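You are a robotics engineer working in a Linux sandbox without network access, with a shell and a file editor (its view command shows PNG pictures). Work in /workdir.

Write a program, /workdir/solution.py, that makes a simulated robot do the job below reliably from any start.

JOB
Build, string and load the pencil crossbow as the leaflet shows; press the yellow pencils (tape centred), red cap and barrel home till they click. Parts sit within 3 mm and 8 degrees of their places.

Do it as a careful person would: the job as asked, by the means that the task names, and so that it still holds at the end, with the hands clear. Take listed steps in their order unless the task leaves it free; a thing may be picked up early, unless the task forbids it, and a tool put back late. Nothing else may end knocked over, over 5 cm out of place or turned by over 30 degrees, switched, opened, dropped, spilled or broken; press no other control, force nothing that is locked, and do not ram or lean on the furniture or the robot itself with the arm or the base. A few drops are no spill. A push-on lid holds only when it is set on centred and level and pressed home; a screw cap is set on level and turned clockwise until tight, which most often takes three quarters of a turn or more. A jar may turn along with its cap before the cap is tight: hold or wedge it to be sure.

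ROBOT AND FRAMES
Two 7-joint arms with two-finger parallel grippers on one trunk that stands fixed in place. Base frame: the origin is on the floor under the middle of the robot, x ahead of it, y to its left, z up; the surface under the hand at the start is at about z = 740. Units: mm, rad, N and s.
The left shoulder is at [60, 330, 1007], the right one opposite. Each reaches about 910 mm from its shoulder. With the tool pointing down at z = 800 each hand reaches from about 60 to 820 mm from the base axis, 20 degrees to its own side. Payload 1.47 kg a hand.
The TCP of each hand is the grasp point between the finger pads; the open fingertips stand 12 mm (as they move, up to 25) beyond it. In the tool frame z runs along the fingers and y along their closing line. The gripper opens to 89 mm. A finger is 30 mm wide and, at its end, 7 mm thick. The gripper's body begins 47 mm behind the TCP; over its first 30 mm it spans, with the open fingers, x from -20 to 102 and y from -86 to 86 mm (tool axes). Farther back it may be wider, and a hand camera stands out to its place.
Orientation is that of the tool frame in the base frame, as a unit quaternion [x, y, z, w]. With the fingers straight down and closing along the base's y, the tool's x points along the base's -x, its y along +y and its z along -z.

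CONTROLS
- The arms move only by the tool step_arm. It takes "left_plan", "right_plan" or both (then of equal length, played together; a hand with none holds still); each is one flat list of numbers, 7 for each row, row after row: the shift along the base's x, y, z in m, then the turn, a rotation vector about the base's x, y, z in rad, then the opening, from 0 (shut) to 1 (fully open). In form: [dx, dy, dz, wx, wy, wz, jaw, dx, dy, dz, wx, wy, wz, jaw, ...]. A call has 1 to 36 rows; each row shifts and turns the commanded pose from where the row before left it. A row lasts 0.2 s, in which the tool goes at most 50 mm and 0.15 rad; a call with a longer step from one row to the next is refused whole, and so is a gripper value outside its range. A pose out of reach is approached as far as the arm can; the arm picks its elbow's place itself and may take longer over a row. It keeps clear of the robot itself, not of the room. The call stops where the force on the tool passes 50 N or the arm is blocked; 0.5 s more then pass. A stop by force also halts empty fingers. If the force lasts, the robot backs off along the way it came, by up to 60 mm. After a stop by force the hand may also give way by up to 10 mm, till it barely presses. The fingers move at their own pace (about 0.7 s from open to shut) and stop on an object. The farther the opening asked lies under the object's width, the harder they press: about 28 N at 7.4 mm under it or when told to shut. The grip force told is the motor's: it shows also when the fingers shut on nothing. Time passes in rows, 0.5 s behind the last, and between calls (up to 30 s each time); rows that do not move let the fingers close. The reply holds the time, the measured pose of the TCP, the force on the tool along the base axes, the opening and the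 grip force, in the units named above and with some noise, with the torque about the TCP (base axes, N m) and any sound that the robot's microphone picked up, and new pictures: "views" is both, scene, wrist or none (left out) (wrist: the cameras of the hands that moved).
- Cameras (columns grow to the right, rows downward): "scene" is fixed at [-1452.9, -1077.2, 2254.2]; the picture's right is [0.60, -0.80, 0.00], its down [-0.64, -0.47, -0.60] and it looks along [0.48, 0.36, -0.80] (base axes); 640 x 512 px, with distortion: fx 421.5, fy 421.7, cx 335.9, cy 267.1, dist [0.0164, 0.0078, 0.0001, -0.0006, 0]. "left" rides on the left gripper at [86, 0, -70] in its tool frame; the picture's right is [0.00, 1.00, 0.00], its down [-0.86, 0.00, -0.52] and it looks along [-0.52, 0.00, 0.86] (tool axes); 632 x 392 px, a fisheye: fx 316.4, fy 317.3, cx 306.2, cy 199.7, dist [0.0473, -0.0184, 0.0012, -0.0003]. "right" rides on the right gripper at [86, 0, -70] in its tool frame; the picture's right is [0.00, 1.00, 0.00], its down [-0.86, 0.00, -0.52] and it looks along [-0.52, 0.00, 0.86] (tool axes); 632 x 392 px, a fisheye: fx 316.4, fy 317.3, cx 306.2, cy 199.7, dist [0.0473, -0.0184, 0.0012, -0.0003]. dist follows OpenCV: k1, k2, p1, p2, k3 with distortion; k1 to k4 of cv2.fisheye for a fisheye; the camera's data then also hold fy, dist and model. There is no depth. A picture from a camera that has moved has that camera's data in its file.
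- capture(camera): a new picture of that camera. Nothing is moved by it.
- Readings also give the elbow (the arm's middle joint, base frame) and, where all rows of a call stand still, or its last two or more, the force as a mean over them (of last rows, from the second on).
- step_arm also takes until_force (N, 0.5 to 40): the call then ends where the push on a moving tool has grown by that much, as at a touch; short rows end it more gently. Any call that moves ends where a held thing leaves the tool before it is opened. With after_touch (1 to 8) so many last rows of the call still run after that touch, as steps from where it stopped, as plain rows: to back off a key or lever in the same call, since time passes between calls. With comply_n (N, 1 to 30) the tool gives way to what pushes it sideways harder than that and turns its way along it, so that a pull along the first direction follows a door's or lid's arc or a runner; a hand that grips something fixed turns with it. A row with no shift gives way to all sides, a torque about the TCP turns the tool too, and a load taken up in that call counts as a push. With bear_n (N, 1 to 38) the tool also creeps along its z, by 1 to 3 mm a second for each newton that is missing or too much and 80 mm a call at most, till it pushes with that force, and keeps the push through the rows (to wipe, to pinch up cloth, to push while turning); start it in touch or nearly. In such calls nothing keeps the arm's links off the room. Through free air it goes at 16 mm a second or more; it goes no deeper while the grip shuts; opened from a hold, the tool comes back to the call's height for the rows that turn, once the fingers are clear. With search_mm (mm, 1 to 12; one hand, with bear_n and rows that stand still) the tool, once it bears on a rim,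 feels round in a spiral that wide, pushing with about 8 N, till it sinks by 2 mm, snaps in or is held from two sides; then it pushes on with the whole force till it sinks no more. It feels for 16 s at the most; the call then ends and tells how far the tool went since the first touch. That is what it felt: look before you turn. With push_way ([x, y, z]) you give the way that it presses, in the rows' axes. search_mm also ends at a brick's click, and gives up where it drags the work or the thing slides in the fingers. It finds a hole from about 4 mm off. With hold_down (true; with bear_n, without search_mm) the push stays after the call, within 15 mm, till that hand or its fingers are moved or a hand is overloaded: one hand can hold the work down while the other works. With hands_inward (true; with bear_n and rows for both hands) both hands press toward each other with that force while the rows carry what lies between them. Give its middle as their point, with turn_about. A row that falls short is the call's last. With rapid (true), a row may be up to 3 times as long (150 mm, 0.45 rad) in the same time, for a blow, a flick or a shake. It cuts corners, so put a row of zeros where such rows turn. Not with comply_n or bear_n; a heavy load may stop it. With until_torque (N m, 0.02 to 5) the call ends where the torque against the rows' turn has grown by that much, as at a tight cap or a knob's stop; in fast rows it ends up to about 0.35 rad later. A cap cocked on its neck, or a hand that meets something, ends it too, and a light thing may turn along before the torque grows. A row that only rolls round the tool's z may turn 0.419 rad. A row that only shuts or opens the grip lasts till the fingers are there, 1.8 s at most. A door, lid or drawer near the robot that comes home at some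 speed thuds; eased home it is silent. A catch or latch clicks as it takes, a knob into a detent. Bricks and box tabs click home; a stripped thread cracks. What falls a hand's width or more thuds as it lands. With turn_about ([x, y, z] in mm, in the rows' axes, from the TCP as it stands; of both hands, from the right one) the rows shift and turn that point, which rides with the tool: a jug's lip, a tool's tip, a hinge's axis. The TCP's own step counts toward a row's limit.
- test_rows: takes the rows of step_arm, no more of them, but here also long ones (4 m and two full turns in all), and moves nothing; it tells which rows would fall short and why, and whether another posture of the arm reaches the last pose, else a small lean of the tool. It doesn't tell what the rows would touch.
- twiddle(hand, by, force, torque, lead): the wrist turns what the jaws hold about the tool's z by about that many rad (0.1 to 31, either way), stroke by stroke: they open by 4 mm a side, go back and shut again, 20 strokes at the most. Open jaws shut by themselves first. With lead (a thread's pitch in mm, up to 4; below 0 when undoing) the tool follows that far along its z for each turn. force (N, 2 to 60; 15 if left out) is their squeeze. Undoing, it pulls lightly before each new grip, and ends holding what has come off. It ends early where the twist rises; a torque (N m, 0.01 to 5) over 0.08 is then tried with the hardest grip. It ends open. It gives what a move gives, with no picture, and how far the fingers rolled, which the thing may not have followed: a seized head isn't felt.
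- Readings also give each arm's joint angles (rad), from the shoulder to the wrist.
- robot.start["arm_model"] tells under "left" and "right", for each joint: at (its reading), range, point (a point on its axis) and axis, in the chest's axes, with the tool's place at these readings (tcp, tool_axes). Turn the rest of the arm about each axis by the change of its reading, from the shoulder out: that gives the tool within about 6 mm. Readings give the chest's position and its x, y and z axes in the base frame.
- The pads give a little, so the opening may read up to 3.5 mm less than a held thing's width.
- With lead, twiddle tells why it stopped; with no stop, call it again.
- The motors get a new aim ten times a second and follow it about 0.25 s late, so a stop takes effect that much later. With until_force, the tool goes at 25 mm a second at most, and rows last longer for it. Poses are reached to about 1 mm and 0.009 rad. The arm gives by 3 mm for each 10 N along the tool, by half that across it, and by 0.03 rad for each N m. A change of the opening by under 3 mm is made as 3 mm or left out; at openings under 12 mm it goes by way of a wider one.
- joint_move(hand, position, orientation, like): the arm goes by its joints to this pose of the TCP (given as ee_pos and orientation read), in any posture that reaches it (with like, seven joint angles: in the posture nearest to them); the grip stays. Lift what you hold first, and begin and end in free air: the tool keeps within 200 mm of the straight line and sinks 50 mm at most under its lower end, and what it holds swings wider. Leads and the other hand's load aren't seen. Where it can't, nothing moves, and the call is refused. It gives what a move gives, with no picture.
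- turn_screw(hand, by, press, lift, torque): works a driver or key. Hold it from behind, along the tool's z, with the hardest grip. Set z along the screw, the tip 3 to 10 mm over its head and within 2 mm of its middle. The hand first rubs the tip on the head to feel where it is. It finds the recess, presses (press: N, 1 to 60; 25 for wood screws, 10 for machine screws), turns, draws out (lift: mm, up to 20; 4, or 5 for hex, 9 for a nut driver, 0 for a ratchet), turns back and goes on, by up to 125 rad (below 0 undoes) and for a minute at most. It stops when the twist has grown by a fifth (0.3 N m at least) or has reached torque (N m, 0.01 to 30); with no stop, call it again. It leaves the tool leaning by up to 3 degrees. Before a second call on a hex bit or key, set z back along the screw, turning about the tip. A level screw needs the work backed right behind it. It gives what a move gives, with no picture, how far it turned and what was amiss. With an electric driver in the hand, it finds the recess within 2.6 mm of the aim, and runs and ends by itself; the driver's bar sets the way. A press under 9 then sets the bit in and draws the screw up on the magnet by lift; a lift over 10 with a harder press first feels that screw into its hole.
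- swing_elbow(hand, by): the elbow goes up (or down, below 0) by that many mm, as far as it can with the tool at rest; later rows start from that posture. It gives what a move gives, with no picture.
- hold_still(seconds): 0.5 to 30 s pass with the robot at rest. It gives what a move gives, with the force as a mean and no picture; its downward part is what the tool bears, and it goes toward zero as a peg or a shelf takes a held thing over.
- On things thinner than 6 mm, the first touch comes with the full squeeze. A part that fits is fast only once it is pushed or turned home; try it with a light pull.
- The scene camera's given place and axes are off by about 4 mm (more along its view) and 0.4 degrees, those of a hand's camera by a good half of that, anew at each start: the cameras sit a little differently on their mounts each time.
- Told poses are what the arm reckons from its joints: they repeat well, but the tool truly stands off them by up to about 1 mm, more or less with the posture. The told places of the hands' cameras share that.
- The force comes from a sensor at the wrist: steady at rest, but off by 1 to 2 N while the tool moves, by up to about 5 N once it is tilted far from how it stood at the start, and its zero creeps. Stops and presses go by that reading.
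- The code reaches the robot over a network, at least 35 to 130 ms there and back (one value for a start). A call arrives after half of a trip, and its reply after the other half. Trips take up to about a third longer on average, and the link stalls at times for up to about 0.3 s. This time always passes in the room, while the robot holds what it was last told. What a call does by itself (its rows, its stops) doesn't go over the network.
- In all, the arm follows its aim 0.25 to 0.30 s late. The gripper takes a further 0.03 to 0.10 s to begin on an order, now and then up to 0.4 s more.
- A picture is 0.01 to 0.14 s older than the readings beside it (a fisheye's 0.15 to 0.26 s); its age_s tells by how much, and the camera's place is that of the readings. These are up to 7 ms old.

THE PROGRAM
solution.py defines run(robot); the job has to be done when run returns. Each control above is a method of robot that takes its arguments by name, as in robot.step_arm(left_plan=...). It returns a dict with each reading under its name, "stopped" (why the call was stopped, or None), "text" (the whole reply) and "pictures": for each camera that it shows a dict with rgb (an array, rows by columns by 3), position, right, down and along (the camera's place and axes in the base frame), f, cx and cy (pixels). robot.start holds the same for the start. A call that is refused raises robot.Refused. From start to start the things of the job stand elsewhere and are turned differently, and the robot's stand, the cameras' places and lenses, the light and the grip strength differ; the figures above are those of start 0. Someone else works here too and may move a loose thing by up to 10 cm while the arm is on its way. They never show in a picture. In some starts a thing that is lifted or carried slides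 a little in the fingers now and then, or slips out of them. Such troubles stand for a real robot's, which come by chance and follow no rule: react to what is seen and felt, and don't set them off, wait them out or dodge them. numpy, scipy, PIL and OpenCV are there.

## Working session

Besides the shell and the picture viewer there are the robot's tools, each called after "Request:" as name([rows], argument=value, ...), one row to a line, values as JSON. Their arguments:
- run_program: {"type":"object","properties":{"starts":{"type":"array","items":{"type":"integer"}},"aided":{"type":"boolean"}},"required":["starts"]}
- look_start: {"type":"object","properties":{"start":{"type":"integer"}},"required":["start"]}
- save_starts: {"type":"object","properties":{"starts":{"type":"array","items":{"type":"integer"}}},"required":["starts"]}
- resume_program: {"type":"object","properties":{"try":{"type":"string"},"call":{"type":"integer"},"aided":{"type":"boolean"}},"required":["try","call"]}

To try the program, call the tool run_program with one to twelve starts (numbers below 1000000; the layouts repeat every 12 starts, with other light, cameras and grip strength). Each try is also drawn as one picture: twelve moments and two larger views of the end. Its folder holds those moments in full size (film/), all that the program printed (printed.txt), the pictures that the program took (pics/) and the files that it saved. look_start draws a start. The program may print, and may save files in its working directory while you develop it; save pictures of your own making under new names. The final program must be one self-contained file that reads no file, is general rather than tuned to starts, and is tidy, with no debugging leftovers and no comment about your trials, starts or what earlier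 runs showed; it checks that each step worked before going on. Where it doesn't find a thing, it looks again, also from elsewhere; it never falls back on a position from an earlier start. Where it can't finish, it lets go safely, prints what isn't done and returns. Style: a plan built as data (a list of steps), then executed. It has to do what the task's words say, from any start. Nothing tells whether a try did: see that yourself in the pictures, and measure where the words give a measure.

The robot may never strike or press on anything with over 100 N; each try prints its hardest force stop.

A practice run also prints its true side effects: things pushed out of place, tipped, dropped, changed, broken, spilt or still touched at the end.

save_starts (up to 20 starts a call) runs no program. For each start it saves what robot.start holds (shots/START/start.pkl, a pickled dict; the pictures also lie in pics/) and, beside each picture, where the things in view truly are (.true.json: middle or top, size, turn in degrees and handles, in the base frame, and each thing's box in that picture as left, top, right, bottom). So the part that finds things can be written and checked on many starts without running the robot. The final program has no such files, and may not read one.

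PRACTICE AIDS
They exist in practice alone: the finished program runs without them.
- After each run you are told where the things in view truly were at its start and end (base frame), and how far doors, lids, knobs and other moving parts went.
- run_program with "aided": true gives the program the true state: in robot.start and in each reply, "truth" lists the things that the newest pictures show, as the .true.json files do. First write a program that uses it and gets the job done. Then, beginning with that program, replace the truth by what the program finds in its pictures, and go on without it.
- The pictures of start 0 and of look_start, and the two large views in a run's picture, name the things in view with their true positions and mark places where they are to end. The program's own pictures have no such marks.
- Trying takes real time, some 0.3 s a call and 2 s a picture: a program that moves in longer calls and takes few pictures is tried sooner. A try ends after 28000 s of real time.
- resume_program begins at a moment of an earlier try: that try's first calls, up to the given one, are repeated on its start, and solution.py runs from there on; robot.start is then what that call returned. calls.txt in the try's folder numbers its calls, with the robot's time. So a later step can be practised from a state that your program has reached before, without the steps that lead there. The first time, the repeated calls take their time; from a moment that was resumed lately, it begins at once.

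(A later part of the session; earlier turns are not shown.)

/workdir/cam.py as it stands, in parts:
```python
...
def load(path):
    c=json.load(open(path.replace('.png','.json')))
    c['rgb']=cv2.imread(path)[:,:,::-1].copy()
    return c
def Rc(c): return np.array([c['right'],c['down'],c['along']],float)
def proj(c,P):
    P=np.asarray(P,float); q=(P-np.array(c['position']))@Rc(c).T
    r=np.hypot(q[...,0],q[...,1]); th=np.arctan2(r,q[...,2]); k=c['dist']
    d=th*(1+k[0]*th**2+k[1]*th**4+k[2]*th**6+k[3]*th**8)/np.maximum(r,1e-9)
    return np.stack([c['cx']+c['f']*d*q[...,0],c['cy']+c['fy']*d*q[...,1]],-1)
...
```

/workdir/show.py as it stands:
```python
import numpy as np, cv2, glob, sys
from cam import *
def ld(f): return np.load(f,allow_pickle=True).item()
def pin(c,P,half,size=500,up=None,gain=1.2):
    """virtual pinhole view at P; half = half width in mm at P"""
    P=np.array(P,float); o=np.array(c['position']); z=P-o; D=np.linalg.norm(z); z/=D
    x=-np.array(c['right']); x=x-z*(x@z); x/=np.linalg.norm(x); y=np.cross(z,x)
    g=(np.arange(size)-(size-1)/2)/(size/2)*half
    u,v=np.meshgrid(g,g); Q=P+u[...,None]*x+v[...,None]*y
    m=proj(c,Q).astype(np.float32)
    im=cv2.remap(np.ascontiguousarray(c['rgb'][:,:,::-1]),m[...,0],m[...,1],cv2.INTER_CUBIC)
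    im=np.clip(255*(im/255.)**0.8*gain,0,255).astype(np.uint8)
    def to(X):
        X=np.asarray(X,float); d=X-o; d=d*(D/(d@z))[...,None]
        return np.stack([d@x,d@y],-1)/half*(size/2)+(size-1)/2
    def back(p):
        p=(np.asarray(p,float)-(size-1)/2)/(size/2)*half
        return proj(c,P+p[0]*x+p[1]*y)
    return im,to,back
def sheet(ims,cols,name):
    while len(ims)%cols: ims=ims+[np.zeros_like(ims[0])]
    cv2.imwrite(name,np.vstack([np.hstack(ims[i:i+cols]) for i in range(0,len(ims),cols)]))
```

```bash
mkdir -p /workdir/src; cd /workdir; cat > src/a_geom.py <<'EOF'
"""Builds, strings and loads the pencil crossbow.

Every part is found by fitting a solid model of it to the edges in the pictures of the hand cameras.
Lengths are in mm, angles in degrees unless they are rotation vectors, and poses are 4 x 4 matrices.
"""
import itertools

import cv2
import numpy as np
from scipy.spatial import ConvexHull
from scipy.spatial.transform import Rotation

HANDS = ("left", "right")
EX, EY, EZ = np.eye(3)


class Failure(Exception):
    """A step that could not be done."""


# ---------------------------------------------------------------- poses

def pose(rotation=None, place=(0, 0, 0)):
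    T = np.eye(4)
    if rotation is not None:
        T[:3, :3] = rotation
    T[:3, 3] = place
    return T


def shift(x=0.0, y=0.0, z=0.0):
    return pose(None, (x, y, z))


def rotation(vector):
    return cv2.Rodrigues(np.array(vector, float))[0]


def rotation_vector(R):
    return Rotation.from_matrix(R[:3, :3]).as_rotvec()


def turn(axis, degrees):
    return pose(rotation(np.radians(degrees) * np.asarray(axis, float)))


def inverse(T):
    return pose(T[:3, :3].T, -T[:3, :3].T @ T[:3, 3])


def apply(T, points):
    return np.asarray(points, float) @ T[:3, :3].T + T[:3, 3]


def unit(v):
    v = np.asarray(v, float)
    return v / np.maximum(np.linalg.norm(v, axis=-1, keepdims=True), 1e-12)


def nudged(T, twist):
    """T shifted by twist[:3] and turned about its own origin by twist[3:], both along the outer axes."""
    return pose(rotation(twist[3:]) @ T[:3, :3], T[:3, 3] + twist[:3])


def twist_between(A, B):
    """The nudge that takes A to B."""
    return np.r_[B[:3, 3] - A[:3, 3], rotation_vector(B[:3, :3] @ A[:3, :3].T)]


def apart(A, B):
    """Distance and angle between two poses."""
    d = twist_between(A, B)
    return np.linalg.norm(d[:3]), np.degrees(np.linalg.norm(d[3:]))


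def heading(v):
    return np.degrees(np.arctan2(v[1], v[0]))


def wrap(degrees):
    return (degrees + 180) % 360 - 180


def angle(a, b):
    return np.degrees(np.arccos(np.clip(unit(a) @ unit(b), -1, 1)))


def raised(T, by):
    return shift(z=by) @ T


DOWN = turn(EY, 180)


# ---------------------------------------------------------------- solid models

def box(x0, x1, y0, y1, z0, z1):
    return np.array(list(itertools.product((x0, x1), (y0, y1), (z0, z1))), float)


def rod(stations, sides=12, phase=0.0):
    """A convex body of revolution about x, from (x, radius) pairs."""
    a = np.radians(phase) + 2 * np.pi * np.arange(sides) / sides
    return np.vstack([np.c_[np.full(sides, x), r * np.cos(a), r * np.sin(a)] for x, r in stations])


def mirrored(pieces, axis):
    return pieces + [p * np.where(np.arange(3) == axis, -1, 1) for p in pieces]


def faces_and_edges(vertices):
    hull = ConvexHull(vertices)
    planes, face = [], []
    for e in hull.equations:
        same = [i for i, p in enumerate(planes) if np.abs(p - e).max() < 1e-4]
        face.append(same[0] if same else len(planes))
        if not same:
            planes.append(e)
    edges = []
    for i, corners in enumerate(hull.simplices):
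        for k, j in enumerate(hull.neighbors[i]):
            if j > i and face[i] != face[j]:
                edges.append((corners[k - 1], corners[k - 2], face[i], face[j]))
    return np.array(planes), edges


class Shape:
    """A union of convex pieces, with sample points along its real edges."""

    def __init__(self, pieces, spacing=1.5, crease=40):
        self.pieces = [np.asarray(p, float) for p in pieces]
        self.corners = np.vstack(self.pieces)
        self.centre = (self.corners.min(0) + self.corners.max(0)) / 2
        self.radius = np.linalg.norm(self.corners - self.centre, axis=1).max()
        solids = [faces_and_edges(p) for p in self.pieces]
        self.planes = np.vstack([s[0] for s in solids])
        self.first = np.cumsum([0] + [len(s[0]) for s in solids[:-1]])
        rows, offset = [], 0
        for vertices, (planes, edges) in zip(self.pieces, solids):
            for a, b, f, g in edges:
                length = np.linalg.norm(vertices[b] - vertices[a])
                count = int(round(length / max(spacing, length / 40)))
                rows += [np.r_[offset + a, offset + b, (k + .5) / count, planes[f, :3], planes[g, :3]]
                         for k in range(count)]
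            offset += len(vertices)
        rows = np.array(rows)
        a, b = self.corners[rows[:, 0].astype(int)], self.corners[rows[:, 1].astype(int)]
        points, along, n1, n2 = a + (b - a) * rows[:, 2:3], unit(b - a), rows[:, 3:6], rows[:, 6:9]
        ring = np.radians(np.arange(3.7, 360, 10))
        around = np.cos(ring)[:, None, None] * n1 + np.sin(ring)[:, None, None] * np.cross(along, n1)
        filled = (self.depth(points + 0.12 * around) > 0).mean(0)
        alone = 0.5 - np.arccos(np.clip((n1 * n2).sum(1), -1, 1)) / (2 * np.pi)
        hollow = (filled > 0.56) & (filled < 0.9)
        keep = hollow | (filled < 0.44) | (np.abs(filled - alone) < 0.03) & (alone > 0.4)
        keep &= ~np.tril(np.linalg.norm(points[:, None] - points, axis=2) < 0.3 * spacing, -1)[:, keep].any(1) | (alone > 0.4)
        self.source = rows[keep, :3]
        self.points, self.along, self.n1, self.n2 = points[keep], along[keep], n1[keep], n2[keep]
        self.sharp = (hollow | (alone < 0.5 - crease / 360))[keep]
        self.hollow = hollow[keep]

    def depth(self, points):
        """How far inside the shape the points are; outside, minus a lower bound of the distance."""
        d = points @ self.planes[:, :3].T + self.planes[:, 3]
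        return -np.maximum.reduceat(d, self.first, axis=-1).min(-1)

    def hides(self, points, eye):
        """Whether the shape stands between each point and the eye."""
        at = points @ self.planes[:, :3].T + self.planes[:, 3]
        rate = (eye - points) @ self.planes[:, :3].T
        rate = np.where(np.abs(rate) < 1e-9, 1e-9, rate)
        t = -(at + 0.03) / rate
        enter = np.maximum.reduceat(np.where(rate < 0, t, 0), self.first, axis=-1)
        leave = np.minimum.reduceat(np.where(rate > 0, t, 1), self.first, axis=-1)
        return (np.maximum(enter, 0) < np.minimum(leave, 1)).any(-1)


EOF
cat > mkfit.py <<'EOF'
# offline model-dimension fitter
import sys,glob; sys.path.insert(0,'src')
from a_geom import *
from show import *
from scipy.optimize import least_squares
np.set_printoptions(suppress=True,precision=2,linewidth=170)
NOM=turn(EY,-31.14)@turn(EZ,90)
def camT(c): return pose(Rc(c).T,c['position'])
def cproj(c,T,P):
    d=dict(c); d['position']=T[:3,3]; d['right'],d['down'],d['along']=T[:3,:3].T; return proj(d,P)
def corr(c,m):  # mount twist in tool axes about camera
    T=camT(c); R=T[:3,:3]@NOM[:3,:3].T
    return nudged(T,np.r_[R@m[:3],R@m[3:6]/100])
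def visible(sh,T,eye,others=()):
    e=apply(inverse(T),eye); v=e-sh.points
    f1=(v*sh.n1).sum(1); f2=(v*sh.n2).sum(1)
    ok=np.where(sh.sharp,(f1>0)|(f2>0),f1*f2<0)
    idx=np.flatnonzero(ok); idx=idx[~sh.hides(sh.points[idx],e)]
    for s2,T2 in others:
        idx=idx[~s2.hides(apply(inverse(T2)@T,sh.points[idx]),apply(inverse(T2),eye))]
    return idx
def prep(c):
    if 'lab' not in c: c['lab']=cv2.GaussianBlur(np.sqrt(c['rgb'].astype(np.float32)*255),(0,0),0.6)
def search(c,u,n,w):
    prep(c); s=np.arange(-w-1,w+1.01,0.5); t=np.c_[-n[:,1],n[:,0]]; acc=0
    for k in (-1.5,0,1.5):
        m=(u[:,None]+n[:,None]*s[:,None]+k*t[:,None]).astype(np.float32)
        acc=acc+cv2.remap(c['lab'],m[...,0],m[...,1],cv2.INTER_LINEAR)/3
    g=np.linalg.norm(acc[:,2:]-acc[:,:-2],axis=2); s=s[1:-1]
    pk=(g[:,1:-1]>=g[:,2:])&(g[:,1:-1]>=g[:,:-2])
    sc=np.where(pk,g[:,1:-1],0)*np.exp(-.5*(s[1:-1]/(0.7*w))**2)
    j=sc.argmax(1)+1; i=np.arange(len(u)); a,b,d=g[i,j-1],g[i,j],g[i,j+1]
    off=s[j]+0.5*np.clip(.5*(a-d)/np.minimum(a-2*b+d,-1e-6),-1,1)
    inb=(u[:,0]>5)&(u[:,0]<626)&(u[:,1]>5)&(u[:,1]<386)
    return off,np.where((sc.max(1)>0)&inb,np.clip((b-3)/12,0,1),0)
def fitmodel(fn,par,free,T,cs,m,ws=(6,4,3,2,2),freem=True,freepose=(1,1,1,1,1,1),spacing=1.5,pv=None):
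    par=dict(par); pv=np.zeros((len(cs),3)) if pv is None else pv
    for w in ws:
        sh=Shape(fn(**par),spacing); obs=[]
        for c,d in zip(cs,pv):
            C=corr(c,m); C[:3,3]+=d; idx=visible(sh,T,C[:3,3]); X=apply(T,sh.points[idx])
            u=cproj(c,C,X); t=unit(cproj(c,C,X+0.1*sh.along[idx]@T[:3,:3].T)-u); n=np.c_[-t[:,1],t[:,0]]
            off,q=search(c,u,n,w); k=q>0
            obs.append((sh.source[idx[k]],u[k]+n[k]*off[k,None],n[k],q[k]))
        def res(x):
            p=dict(par); p.update(zip(free,x[12+3*len(cs):])); V=np.vstack(fn(**p)); T2=nudged(T,np.r_[x[:3],x[3:6]/100]*freepose); out=[]
            for i,(c,(s,u,n,q)) in enumerate(zip(cs,obs)):
                a,b=V[s[:,0].astype(int)],V[s[:,1].astype(int)]
                C=corr(c,x[6:12] if freem else m); C[:3,3]+=x[12+3*i:15+3*i]
                out.append(((cproj(c,C,apply(T2,a+(b-a)*s[:,2:]))-u)*n).sum(1)*q)
            return np.r_[np.concatenate(out),x[:6]*.01,(x[6:12]-(0 if freem else m))*.05,x[12:12+3*len(cs)]*3,0.3*(x[12+3*len(cs):]-x0[12+3*len(cs):])]
        x0=np.r_[np.zeros(6),m,pv.ravel(),[par[k] for k in free]]
        r=least_squares(res,x0,loss='cauchy',f_scale=max(.4,w/5),max_nfev=8); x=r.x
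        T=nudged(T,np.r_[x[:3],x[3:6]/100]*freepose); m=x[6:12] if freem else m; pv=x[12:12+3*len(cs)].reshape(-1,3); par.update(zip(free,x[12+3*len(cs):]))
        print(w,'med',np.median(np.abs(r.fun)).round(3),len(r.fun),T[:3,3],np.degrees(rotation_vector(T)),m,'pv',pv.std(0))
    print({k:round(float(v),2) for k,v in par.items()})
    return par,T,m,pv
def overlay(c,m,items,P,half,size=500,d=0):
    C=corr(c,m); C[:3,3]+=d; e=dict(c); e['position']=C[:3,3]; e['right'],e['down'],e['along']=C[:3,:3].T
    im,to,_=pin(e,P,half,size)
    for k,(sh,T) in enumerate(items):
        for p in to(apply(T,sh.points[visible(sh,T,C[:3,3],items[:k]+items[k+1:])])):
            cv2.circle(im,(int(p[0]*4),int(p[1]*4)),4,(255,255,0),-1,cv2.LINE_AA,2)
    return im
EOF
cat > fj.py <<'EOF'
from mkfit import *
def jig(base=20,pw=17.5,pin_=14.5,pz=49,pd=3,cx=11.5,cy0=30,cy1=38,cz=50,ki=8.5,kz=55,kt=58,ktx=10.5,bx0=22,bx1=54,by=9,bz=64,rx0=-90,rx1=-82,ry=12.5,rz=57,ri=9,rt=64,fx0=-165,fx1=75,fy=87.5):
    P=[box(fx0,fx1,-fy,fy,0,base),box(-pw,pw,-pw,pw,base,pz-pd),box(bx0,bx1,-by,by,base,bz),box(rx0,rx1,-ry,ry,base,rz)]
    P+=mirrored([box(pin_,pw,-pw,pw,pz-pd,pz)],0)+mirrored([box(-pin_,pin_,pin_,pw,pz-pd,pz),box(-cx,cx,cy0,cy1,base,cz),box(rx0,rx1,ri,ry,rz,rt)],1)
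    clip=np.array([[x,y,z] for x,z in [(ki,cz),(cx,cz),(cx,kt),(ktx,kt),(ki,kz)] for y in (cy0,cy1)])
    return P+mirrored(mirrored([clip],0),1)
import inspect
def defaults(f): return {k:v.default for k,v in inspect.signature(f).parameters.items()}
if __name__=='__main__':
    cs=[ld(f) for f in sorted(glob.glob('runs/005_start0/v_jig*'))+sorted(glob.glob('runs/005_start0/v_rest*'))]
    T=shift(391,184,740)@turn(EZ,-94)@shift(45)
    sh=Shape(jig()); m=np.zeros(6)
    sheet([overlay(cs[i],m,[(sh,T)],apply(T,[10,0,50]),52) for i in [0,1,6,16]]+[overlay(cs[i],m,[(sh,T)],apply(T,[-86,0,50]),35) for i in [20,23]],3,'v/a.png')
EOF
python3 fj.py
```

```text
(no output)
```

View /workdir/v/a.png

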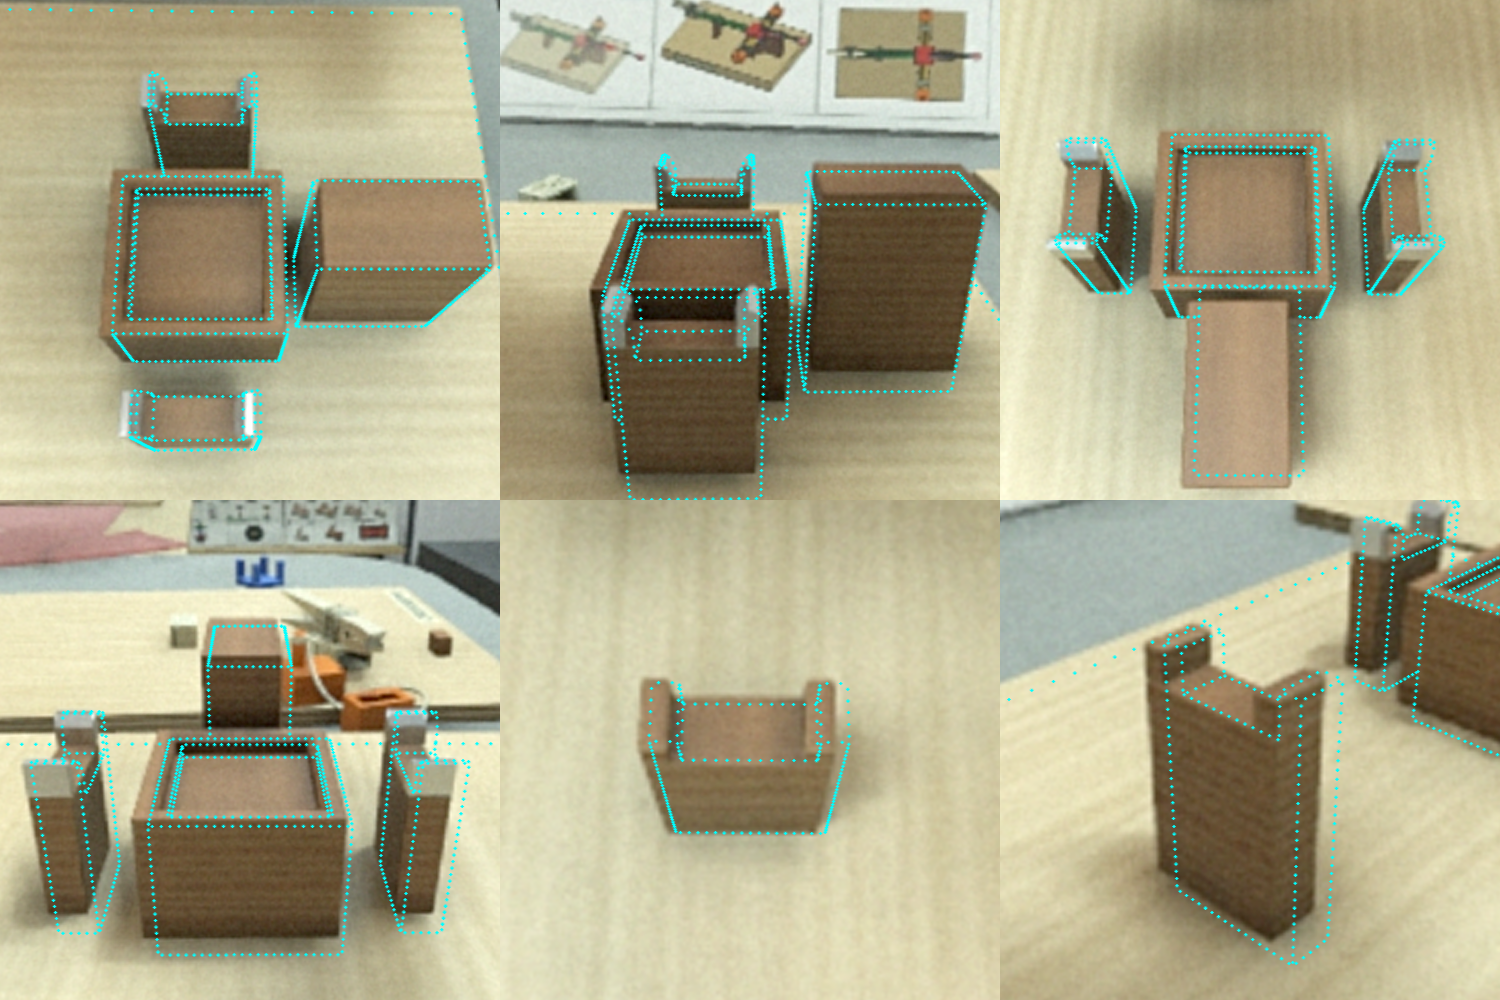

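```bash
cd /workdir; cat > fj2.py <<'EOF'
from fj import *
import pickle
cs=[ld(f) for f in sorted(glob.glob('runs/005_start0/v_jig*'))+sorted(glob.glob('runs/005_start0/v_rest*'))]
T=shift(391,184,740)@turn(EZ,-94)@shift(45); par=defaults(jig); par.update(base=24,pz=50,cz=52,bz=65,rz=59,rt=65,ki=8.3,kz=56)
par,T,m,pv=fitmodel(jig,par,[],T,cs,np.zeros(6),ws=(9,7,5),spacing=2.5)
free=[k for k in par if k not in('fx0','fx1','fy','base')]
par,T,m,pv=fitmodel(jig,par,free,T,cs,m,ws=(4,3,2),spacing=2,pv=pv)
par,T,m,pv=fitmodel(jig,par,[k for k in par if k!='base'],T,cs,m,ws=(2,),spacing=1.5,pv=pv)
pickle.dump((par,T,m,pv),open('jig.pkl','wb')); print(pv)
sh=Shape(jig(**par))
sheet([overlay(cs[i],m,[(sh,T)],apply(T,[10,0,50]),45,d=pv[i]) for i in [0,1,6,16]]+[overlay(cs[i],m,[(sh,T)],apply(T,[0,-34,55]),18,d=pv[i]) for i in [1]]+[overlay(cs[i],m,[(sh,T)],apply(T,[-86,0,55]),25,d=pv[i]) for i in [23]],3,'v/a.png')
EOF
time python3 fj2.py
```

```text
9 med 0.924 14564 [387.74 138.83 739.97] [ -0.03  -0.1  -93.91] [-0.17 -1.48 -0.9  -0.06 -0.08 -0.34] pv [0.38 0.39 0.44]
7 med 0.745 14522 [387.77 138.84 739.86] [ -0.02  -0.06 -93.98] [-0.28 -1.84 -1.03 -0.2  -0.02 -0.26] pv [0.41 0.4  0.48]
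5 med 0.612 14478 [387.8  138.89 739.86] [ -0.03  -0.04 -93.97] [-0.26 -1.99 -1.16 -0.25 -0.01 -0.31] pv [0.41 0.39 0.46]
{'base': 24.0, 'pw': 17.5, 'pin_': 14.5, 'pz': 50.0, 'pd': 3.0, 'cx': 11.5, 'cy0': 30.0, 'cy1': 38.0, 'cz': 52.0, 'ki': 8.3, 'kz': 56.0, 'kt': 58.0, 'ktx': 10.5, 'bx0': 22.0, 'bx1': 54.0, 'by': 9.0, 'bz': 65.0, 'rx0': -90.0, 'rx1': -82.0, 'ry': 12.5, 'rz': 59.0, 'ri': 9.0, 'rt': 65.0, 'fx0': -165.0, 'fx1': 75.0, 'fy': 87.5}
4 med 0.298 17399 [387.88 138.89 740.31] [  0.05  -0.   -93.85] [ 0.61 -2.07 -1.68 -0.23 -0.29 -0.57] pv [0.44 0.32 0.31]
3 med 0.268 17724 [387.94 138.97 740.48] [  0.06  -0.01 -93.84] [ 0.73 -2.06 -1.75 -0.23 -0.34 -0.6 ] pv [0.45 0.33 0.29]
2 med 0.235 17442 [387.96 138.97 740.48] [  0.06  -0.01 -93.88] [ 0.77 -1.99 -1.75 -0.24 -0.36 -0.52] pv [0.47 0.33 0.3 ]
{'base': 24.0, 'pw': 18.51, 'pin_': 14.22, 'pz': 50.32, 'pd': 3.77, 'cx': 11.86, 'cy0': 30.34, 'cy1': 38.1, 'cz': 50.85, 'ki': 8.76, 'kz': 53.17, 'kt': 57.85, 'ktx': 10.32, 'bx0': 24.81, 'bx1': 56.1, 'by': 8.87, 'bz': 65.64, 'rx0': -91.47, 'rx1': -81.74, 'ry': 12.4, 'rz': 57.91, 'ri': 8.81, 'rt': 63.5, 'fx0': -165.0, 'fx1': 75.0, 'fy': 87.5}
2 med 0.229 22433 [387.93 138.93 740.67] [  0.03  -0.03 -93.88] [ 0.51 -2.04 -1.05 -0.26 -0.37 -0.54] pv [0.5  0.3  0.32]
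{'base': 24.0, 'pw': 18.42, 'pin_': 14.11, 'pz': 50.15, 'pd': 3.72, 'cx': 11.8, 'cy0': 30.19, 'cy1': 37.92, 'cz': 50.64, 'ki': 8.7, 'kz': 52.4, 'kt': 57.61, 'ktx': 10.27, 'bx0': 24.72, 'bx1': 55.84, 'by': 8.84, 'bz': 65.37, 'rx0': -91.06, 'rx1': -81.37, 'ry': 12.34, 'rz': 57.7, 'ri': 8.78, 'rt': 63.28, 'fx0': -164.33, 'fx1': 74.65, 'fy': 86.98}
[[-0.1  -0.19 -0.03]
 [-0.46  0.03 -0.46]
 [-0.25 -0.34 -0.05]
 [ 0.47  0.44 -0.03]
 [ 0.27  0.03  0.13]
 [ 0.43 -0.39 -0.66]
 [ 0.72 -0.12  0.23]
 [ 0.7  -0.01  0.8 ]
 [ 0.33  0.52 -0.  ]
 [ 0.22 -0.4   0.13]
 [-0.09  0.24 -0.12]
 [ 0.04  0.07 -0.14]
 [-0.06  0.43  0.05]
 [ 0.09 -0.09  0.23]
 [ 0.09 -0.09  0.2 ]
 [ 0.6  -0.07  0.22]
 [-0.26  0.01 -0.22]
 [ 0.64  0.61 -0.29]
 [ 0.4  -0.71  0.32]
 [-0.08  0.2  -0.55]
 [-0.12  0.08 -0.08]
 [-0.25 -0.04 -0.08]
 [-0.93  0.11  0.56]
 [-1.45  0.    0.04]]
real	0m21.461s
user	0m31.008s
sys	0m0.779s
```

View /workdir/v/a.png

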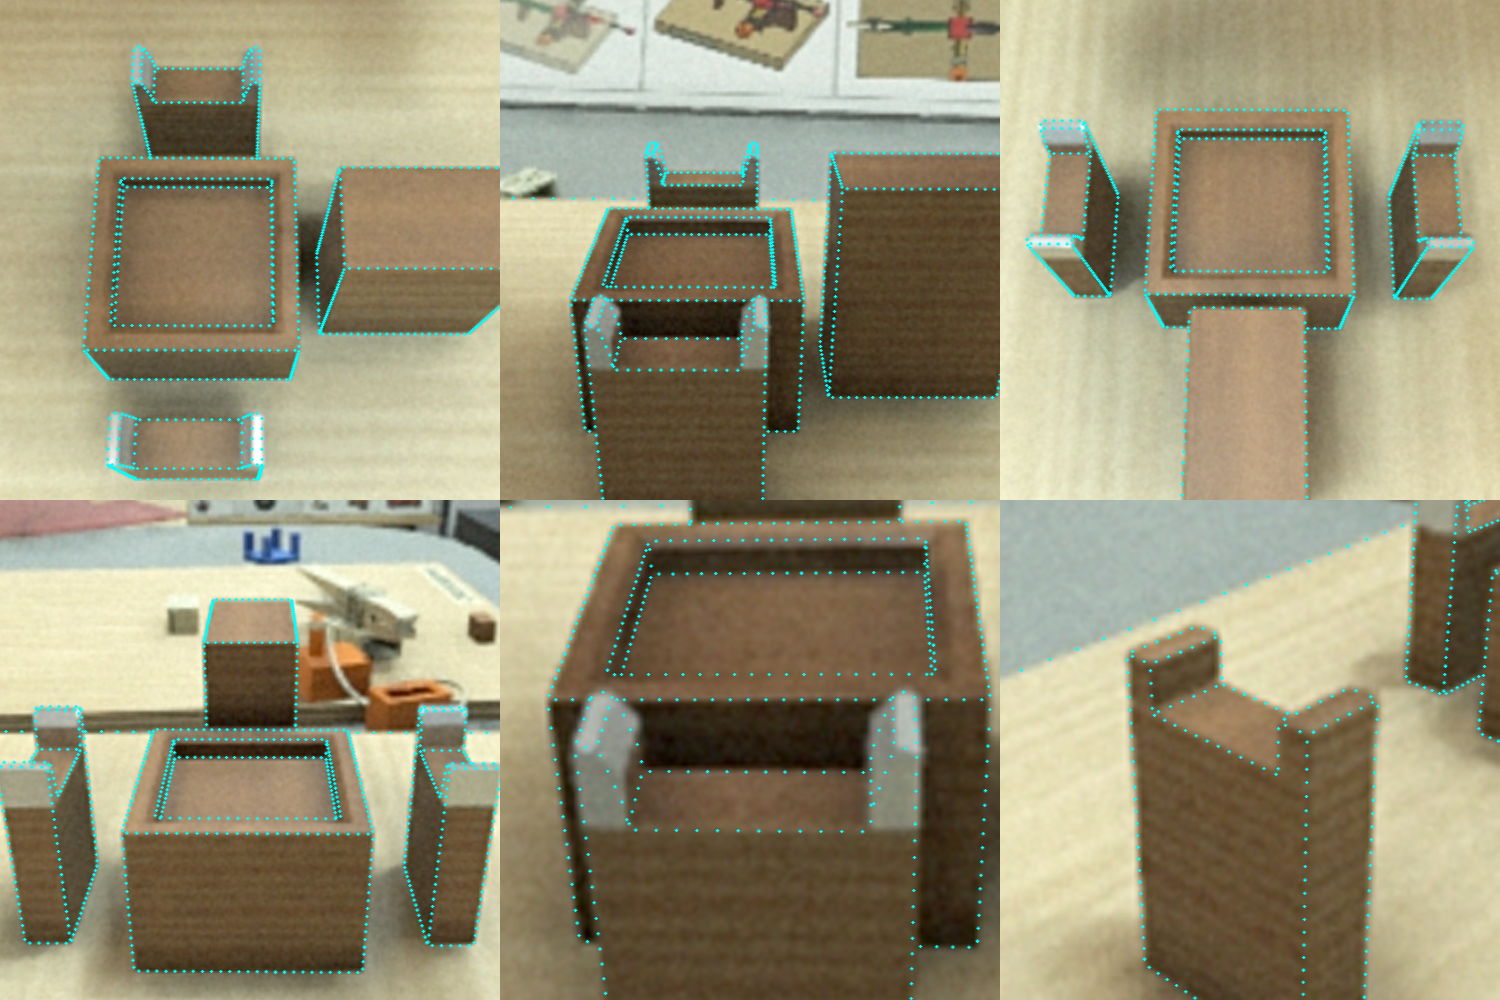

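```bash
cd /workdir; cat > fj3.py <<'EOF'
from fj import *
import pickle
cs=[ld(f) for f in sorted(glob.glob('runs/005_start0/v_jig*'))+sorted(glob.glob('runs/005_start0/v_rest*'))]
par,T,m,pv=pickle.load(open('jig.pkl','rb'))
sh=Shape(jig(**par),1.5); obs=[]
for c,d in zip(cs,pv):
    C=corr(c,m); C[:3,3]+=d; idx=visible(sh,T,C[:3,3]); X=apply(T,sh.points[idx])
    u=cproj(c,C,X); t=unit(cproj(c,C,X+0.1*sh.along[idx]@T[:3,:3].T)-u); n=np.c_[-t[:,1],t[:,0]]
    off,q=search(c,u,n,2.5); k=q>0
    obs.append((sh.source[idx[k]],u[k]+n[k]*off[k,None],n[k],q[k]))
par.update(fx0=-165,fx1=75,fy=87.5)
free=[k for k in par if k not in('fx0','fx1','fy','base')]
N=len(cs)
for lens,rot,src in [(0,0,'cam'),(1,0,'cam'),(1,1,'cam'),(1,0,'tcp')]:
    def res(x):
        p=dict(par); p.update(zip(free,x[17+6*N:])); V=np.vstack(jig(**p)); T2=nudged(T,np.r_[x[:3],x[3:6]/100]); out=[]
        L=x[12:17]*lens
        for i,(c,(s,u,n,q)) in enumerate(zip(cs,obs)):
            a,b=V[s[:,0].astype(int)],V[s[:,1].astype(int)]
            e=dict(c); e['f']=c['f']*(1+L[0]/100); e['fy']=c['fy']*(1+L[0]/100+L[1]/100); e['cx']=c['cx']+L[2]; e['cy']=c['cy']+L[3]; e['dist']=np.array(c['dist'])+[L[4]/100,0,0,0]
            if src=='tcp': e['position']=c['pose'][0]+Rc(c).T@NOM[:3,:3].T@[85.7,0,-70.6]+[0,0,-1.4]
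            C=corr(e,x[6:12]); C=nudged(C,np.r_[x[17+6*i:20+6*i],rot*x[20+6*i:23+6*i]/100])
            out.append(((cproj(e,C,apply(T2,a+(b-a)*s[:,2:]))-u)*n).sum(1)*q)
        return np.r_[np.concatenate(out),x[:17]*.02,x[17:17+6*N]*np.tile([1,1,1,2,2,2],N),0.1*(x[17+6*N:]-x0[17+6*N:])]
    x0=np.r_[np.zeros(6),m,np.zeros(5),np.c_[pv,0*pv].ravel(),[par[k] for k in free]]
    r=least_squares(res,x0,loss='soft_l1',f_scale=.4,max_nfev=15); x=r.x
    d=x[17:17+6*N].reshape(-1,6)
    print(lens,rot,src,'cost',r.cost,'T',x[:6],'m',x[6:12],'lens',x[12:17],'pv',d.std(0))
    print({k:round(float(v),2) for k,v in zip(free,x[17+6*N:])})
    if lens and not rot: print(d[:,:3].T)
EOF
time python3 fj3.py
```

```text
0 0 cam cost 1746.6575751948267 T [-0.09 -0.03  0.06  0.04 -0.01  0.06] m [ 0.76 -2.12 -2.01 -0.26 -0.36 -0.59] lens [-0.  0. -0.  0. -0.] pv [0.44 0.35 0.31 0.   0.   0.  ]
{'pw': 18.52, 'pin_': 14.24, 'pz': 50.25, 'pd': 3.74, 'cx': 11.86, 'cy0': 30.32, 'cy1': 38.12, 'cz': 50.81, 'ki': 8.83, 'kz': 53.02, 'kt': 57.84, 'ktx': 10.33, 'bx0': 24.83, 'bx1': 56.12, 'by': 8.88, 'bz': 65.62, 'rx0': -91.47, 'rx1': -81.75, 'ry': 12.42, 'rz': 57.9, 'ri': 8.81, 'rt': 63.41}
1 0 cam cost 1706.7961715414938 T [-0.08  0.02  0.2   0.13  0.    0.09] m [ 0.4  -2.21 -1.05 -0.08  0.69 -0.5 ] lens [-0.41 -0.11 -0.77 -3.63 -0.01] pv [0.43 0.33 0.33 0.   0.   0.  ]
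{'pw': 18.51, 'pin_': 14.21, 'pz': 50.14, 'pd': 3.72, 'cx': 11.84, 'cy0': 30.27, 'cy1': 38.07, 'cz': 50.71, 'ki': 8.82, 'kz': 52.95, 'kt': 57.74, 'ktx': 10.32, 'bx0': 24.78, 'bx1': 56.03, 'by': 8.87, 'bz': 65.56, 'rx0': -91.33, 'rx1': -81.63, 'ry': 12.39, 'rz': 57.81, 'ri': 8.8, 'rt': 63.32}
[[-0.19 -0.28 -0.29  0.33  0.34  0.33  0.57  0.56  0.21  0.11 -0.21 -0.03 -0.17  0.08  0.01  0.6  -0.26  0.61  0.27 -0.19 -0.32 -0.45 -0.7  -1.23]
 [-0.18  0.03 -0.36  0.42  0.18 -0.4  -0.22  0.11  0.45 -0.51  0.14 -0.07  0.33 -0.2  -0.21 -0.11 -0.15  0.6  -0.81  0.09  0.27  0.3   0.35 -0.17]
 [-0.06 -0.43 -0.15  0.02  0.19 -0.77  0.3   0.94  0.03  0.15 -0.14 -0.17 -0.02  0.26  0.1   0.28 -0.09 -0.23  0.19 -0.48  0.17 -0.22  0.36 -0.16]]
1 1 cam cost 1581.1243757652344 T [-0.17  0.01  0.28  0.17 -0.01 -0.16] m [ 0.5  -1.97 -1.27 -0.05  0.55 -0.27] lens [-0.35 -0.09 -0.74 -3.24 -0.04] pv [0.4  0.35 0.43 0.16 0.19 0.2 ]
{'pw': 18.52, 'pin_': 14.22, 'pz': 50.13, 'pd': 3.72, 'cx': 11.84, 'cy0': 30.29, 'cy1': 38.09, 'cz': 50.7, 'ki': 8.83, 'kz': 52.9, 'kt': 57.74, 'ktx': 10.32, 'bx0': 24.79, 'bx1': 56.06, 'by': 8.89, 'bz': 65.51, 'rx0': -91.3, 'rx1': -81.61, 'ry': 12.37, 'rz': 57.87, 'ri': 8.81, 'rt': 63.39}
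1 0 tcp cost 1706.7574503951012 T [ 0.11 -0.01  0.17  0.13  0.    0.09] m [ 0.39 -2.31 -1.12 -0.08  0.69 -0.5 ] lens [-0.41 -0.11 -0.77 -3.62 -0.01] pv [0.43 0.35 0.31 0.   0.   0.  ]
{'pw': 18.51, 'pin_': 14.21, 'pz': 50.14, 'pd': 3.72, 'cx': 11.84, 'cy0': 30.27, 'cy1': 38.07, 'cz': 50.71, 'ki': 8.82, 'kz': 52.95, 'kt': 57.74, 'ktx': 10.32, 'bx0': 24.78, 'bx1': 56.03, 'by': 8.87, 'bz': 65.56, 'rx0': -91.33, 'rx1': -81.63, 'ry': 12.39, 'rz': 57.81, 'ri': 8.8, 'rt': 63.32}
[[-0.52 -0.14 -0.08  0.2   0.47  0.17  0.57  0.1   0.52 -0.01 -0.11  0.2  -0.14  0.27 -0.15  0.98 -0.2   0.34  0.34 -0.43 -0.37 -0.5  -0.6  -0.91]
 [-0.26 -0.05 -0.37  0.33  0.17  0.11 -0.47 -0.32  1.09 -0.35  0.07  0.14  0.35  0.01 -0.2  -0.06 -0.36  0.18 -0.59  0.15  0.35  0.2   0.3  -0.19]
 [ 0.11 -0.45 -0.08 -0.13  0.36 -0.75  0.17  0.77 -0.08  0.03 -0.1  -0.02 -0.28  0.21 -0.03  0.31 -0.15 -0.08  0.02 -0.64  0.14  0.05  0.28  0.09]]
real	0m26.991s
user	0m35.295s
sys	0m0.627s
```

```bash
cd /workdir; ls runs/004_start0/pics/*right.png; python3 -c "
from show import *
fs=sorted(glob.glob('runs/004_start0/pics/*right.png'))[1:]
ims=[]
for f in [fs[0],fs[2],fs[4],fs[6]]:
    im=cv2.imread(f)[170:,66:566]; im=np.clip(255*(im/255.)**0.55,0,255).astype(np.uint8)
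    ims.append(cv2.resize(im,None,fx=1.6,fy=1.6,interpolation=cv2.INTER_CUBIC))
sheet(ims,2,'v/a.png')"
```

```text
runs/004_start0/pics/000_right.png
runs/004_start0/pics/036_right.png
runs/004_start0/pics/043_right.png
runs/004_start0/pics/050_right.png
runs/004_start0/pics/057_right.png
runs/004_start0/pics/064_right.png
runs/004_start0/pics/071_right.png
runs/004_start0/pics/078_right.png
```

View /workdir/v/a.png

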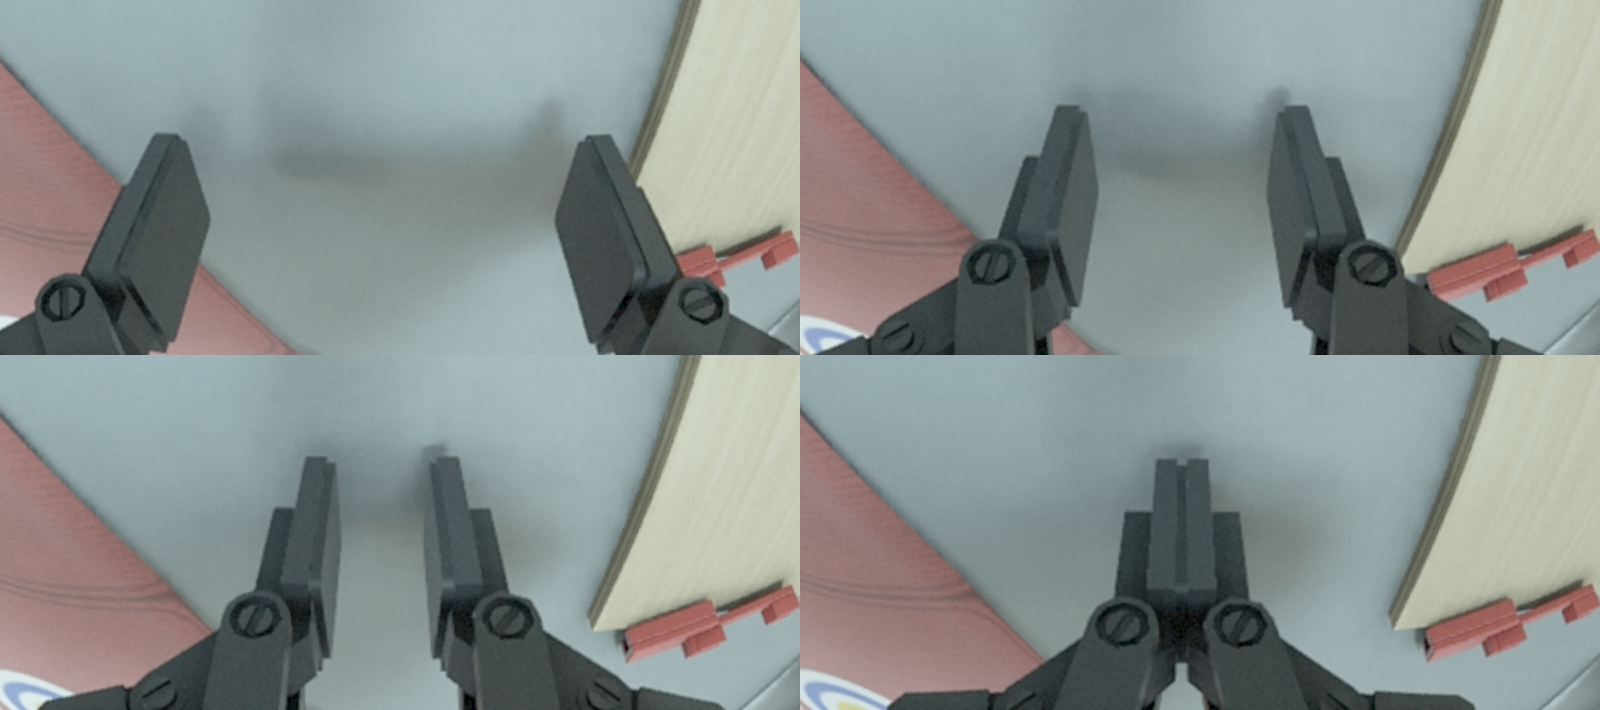

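```bash
cd /workdir; cat > fp.py <<'EOF'
from fj import *
import pickle
def saddle(w=14,t=4,pi=9,h=20):
    return [box(-w,w,-w,w,0,t)]+mirrored(mirrored([box(pi,w,pi,w,t,h)],0),1)
def cap(w=17,t=9,x1=55,ay=7.5,az=6,c0=9,c1=21,d0=43,ci=4.2,co=7,cz=16,s0=6,si=3):
    return [box(-w,w,-w,w,0,t),box(w,x1,-ay,ay,az,t)]+mirrored([box(c0,c1,ci,co,t,cz),box(d0,x1,ci,co,t,cz),box(s0,c0,si,co,t,cz)],1)
def band(l=7,w=11,h=6,iw=9,ih=4):
    return mirrored([box(-l,l,-w,w,ih,h)],2)+mirrored([box(-l,l,iw,w,-ih,ih)],1)
def tip(x0=-11.5,x1=11.5,w=11.5,h=6.5,iw=9,ih=4,xe=-8.5,px=-5,pr=2.5,pt=22.5,rr=3.5,r0=19,r1=21):
    V=turn(EY,-90)
    return mirrored([box(x0,x1,-w,w,ih,h)],2)+mirrored([box(x0,x1,iw,w,-ih,ih)],1)+[box(x0,xe,-iw,iw,-ih,ih),apply(shift(px)@V,rod([(h,pr),(pt,pr)])),apply(shift(px)@V,rod([(r0,rr),(r1,rr)]))]
def prism(xz,y): return np.array([[x,s*y,z] for x,z in xz for s in (-1,1)],float)
def peg(l=12,w=11,h=6,iw=9,ih=4,x0=-44,x1=28,y=4.5,zm=13.5,zt=20,zb=7,ze=18.5,xs=18,zj=17,xp=-6,wl=6,wy=6,wt=21.5,wx=0,zt2=20):
    up=prism([(x0,zt2),(xp,zt),(xs,zt),(x1,zj),(x1,zm),(xp,zm),(x0,ze)],y); lo=up*[1,1,-1]+[0,0,2*zm]
    return mirrored([box(-l,l,-w,w,ih,h)],2)+mirrored([box(-l,l,iw,w,-ih,ih)],1)+[up,lo,box(wx-wl,wx+wl,-wy,wy,h,wt)]
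def views(tag): return [ld(f) for f in sorted(glob.glob(f'runs/005_start0/v_{tag}*'))]
if __name__=='__main__':
    cs=views('saddle'); T=shift(350,-267,740)@turn(EZ,-61); par=defaults(saddle)
    par,T,m,pv=fitmodel(saddle,par,[],T,cs,np.zeros(6),ws=(10,7,5,3),spacing=1)
    par,T,m,pv=fitmodel(saddle,par,['t','pi'],T,cs,m,ws=(3,2),spacing=1,pv=pv)
    ims=[overlay(cs[i],m,[(Shape(saddle(**par)),T)],T[:3,3]+[0,0,10],26,400,d=pv[i]) for i in [1,2]]
    cs=views('band'); T=shift(405,-88,755); par=defaults(band)
    par,T,_,pv=fitmodel(band,par,[],T,cs,m,ws=(6,4,3),spacing=1,freem=False)
    par,T,_,pv=fitmodel(band,par,list(par),T,cs,m,ws=(3,2),spacing=1,freem=False,pv=pv)
    ims+=[overlay(cs[i],m,[(Shape(band(**par)),T)],T[:3,3],18,400,d=pv[i]) for i in [1,3]]
    cs=views('tip')[:4]; T=shift(350,-7,755.5)@turn(EZ,191); par=defaults(tip)
    par,T,_,pv=fitmodel(tip,par,[],T,cs,m,ws=(6,4,3),spacing=1,freem=False)
    par,T,_,pv=fitmodel(tip,par,[k for k in par if k not in('x0','xe')],T,cs,m,ws=(3,2),spacing=1,freem=False,pv=pv)
    ims+=[overlay(cs[i],m,[(Shape(tip(**par)),T)],T[:3,3]+[0,0,6],24,400,d=pv[i]) for i in [1,3]]
    cs=views('cap'); T=shift(551,-160,754)@turn(EZ,111)@turn(EY,-11)@turn(EX,-17)@shift(-19,0,-8); par=defaults(cap)
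    ims+=[overlay(cs[i],m,[(Shape(cap(**par)),T)],[551,-160,754],42,400) for i in [1,2,3]]
    cs=views('peg'); T=shift(334,-55,755)@turn(EZ,116)@shift(8); par=defaults(peg)
    ims+=[overlay(cs[i],m,[(Shape(peg(**par)),T)],[334,-55,763],42,400) for i in [1,2,3]]
    sheet(ims,4,'v/a.png'); pickle.dump(m,open('mr.pkl','wb'))
EOF
time python3 fp.py
```

```text
10 med 0.644 2120 [ 349.54 -268.26  740.04] [ -0.44  -0.1  -61.97] [-2.3  -0.5  -5.4  -1.03  3.5   0.99] pv [0.19 0.34 0.5 ]
7 med 0.449 2140 [ 349.48 -268.36  741.13] [ -0.22  -0.05 -60.76] [-1.28 -1.08 -6.54 -0.76  2.87 -0.84] pv [0.15 0.23 0.8 ]
5 med 0.388 2136 [ 349.51 -268.36  741.33] [ -0.16  -0.03 -60.72] [-1.12 -0.67 -6.59 -0.46  2.76 -0.85] pv [0.17 0.21 0.82]
3 med 0.347 2130 [ 349.5  -268.41  741.87] [ -0.12  -0.01 -60.27] [-1.12 -1.01 -6.76 -0.43  2.64 -1.63] pv [0.22 0.21 0.86]
{'w': 14.0, 't': 4.0, 'pi': 9.0, 'h': 20.0}
3 med 0.275 2132 [ 349.44 -268.41  741.74] [ -0.03   0.03 -61.16] [ 1.41  0.08 -6.4  -0.24  0.66  0.06] pv [0.35 0.21 0.69]
2 med 0.26 2059 [ 349.43 -268.43  741.95] [ -0.04   0.03 -61.17] [ 1.68  0.13 -6.42 -0.22  0.42  0.1 ] pv [0.39 0.21 0.69]
{'w': 14.0, 't': 5.17, 'pi': 9.09, 'h': 20.0}
6 med 0.633 786 [405.   -88.8  755.99] [ 0.11  0.16 -0.14] [ 1.68  0.13 -6.42 -0.22  0.42  0.1 ] pv [0.31 0.26 0.44]
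4 med 0.395 785 [405.02 -88.58 757.29] [ 0.37  1.53 -0.62] [ 1.68  0.13 -6.42 -0.22  0.42  0.1 ] pv [1.27 0.82 0.72]
3 med 0.339 780 [405.14 -88.62 757.92] [ 0.26  1.57 -0.64] [ 1.68  0.13 -6.42 -0.22  0.42  0.1 ] pv [1.67 0.98 0.28]
{'l': 7.0, 'w': 11.0, 'h': 6.0, 'iw': 9.0, 'ih': 4.0}
3 med 0.287 777 [404.83 -88.84 756.  ] [ 0.17  0.62 -0.61] [ 1.68  0.13 -6.42 -0.22  0.42  0.1 ] pv [0.76 0.32 0.42]
2 med 0.228 770 [404.97 -88.76 756.07] [ 0.16 -0.45 -0.39] [ 1.68  0.13 -6.42 -0.22  0.42  0.1 ] pv [0.62 0.4  0.04]
{'l': 7.26, 'w': 11.13, 'h': 6.15, 'iw': 9.39, 'ih': 5.01}
6 med 0.872 1166 [349.85  -8.41 759.15] [   1.22   -0.74 -169.81] [ 1.68  0.13 -6.42 -0.22  0.42  0.1 ] pv [0.08 0.54 0.87]
4 med 0.454 1173 [349.67  -8.51 759.08] [  -0.26   -0.33 -169.47] [ 1.68  0.13 -6.42 -0.22  0.42  0.1 ] pv [0.31 0.69 0.45]
3 med 0.397 1173 [349.87  -8.52 758.97] [  -0.47   -0.2  -169.4 ] [ 1.68  0.13 -6.42 -0.22  0.42  0.1 ] pv [0.44 0.75 0.3 ]
{'x0': -11.5, 'x1': 11.5, 'w': 11.5, 'h': 6.5, 'iw': 9.0, 'ih': 4.0, 'xe': -8.5, 'px': -5.0, 'pr': 2.5, 'pt': 22.5, 'rr': 3.5, 'r0': 19.0, 'r1': 21.0}
3 med 0.257 1180 [352.96  -9.23 753.61] [   0.06   -0.11 -169.35] [ 1.68  0.13 -6.42 -0.22  0.42  0.1 ] pv [1.12 1.   0.13]
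2 med 0.217 1107 [350.31  -8.1  758.37] [   0.32   -0.06 -169.28] [ 1.68  0.13 -6.42 -0.22  0.42  0.1 ] pv [0.08 0.55 0.61]
{'x0': -11.5, 'x1': 11.6, 'w': 11.61, 'h': 6.77, 'iw': 8.64, 'ih': 4.85, 'xe': -8.5, 'px': -5.68, 'pr': 2.77, 'pt': 21.22, 'rr': 4.02, 'r0': 20.49, 'r1': 19.15}
real	0m3.014s
user	0m5.261s
sys	0m0.127s
```

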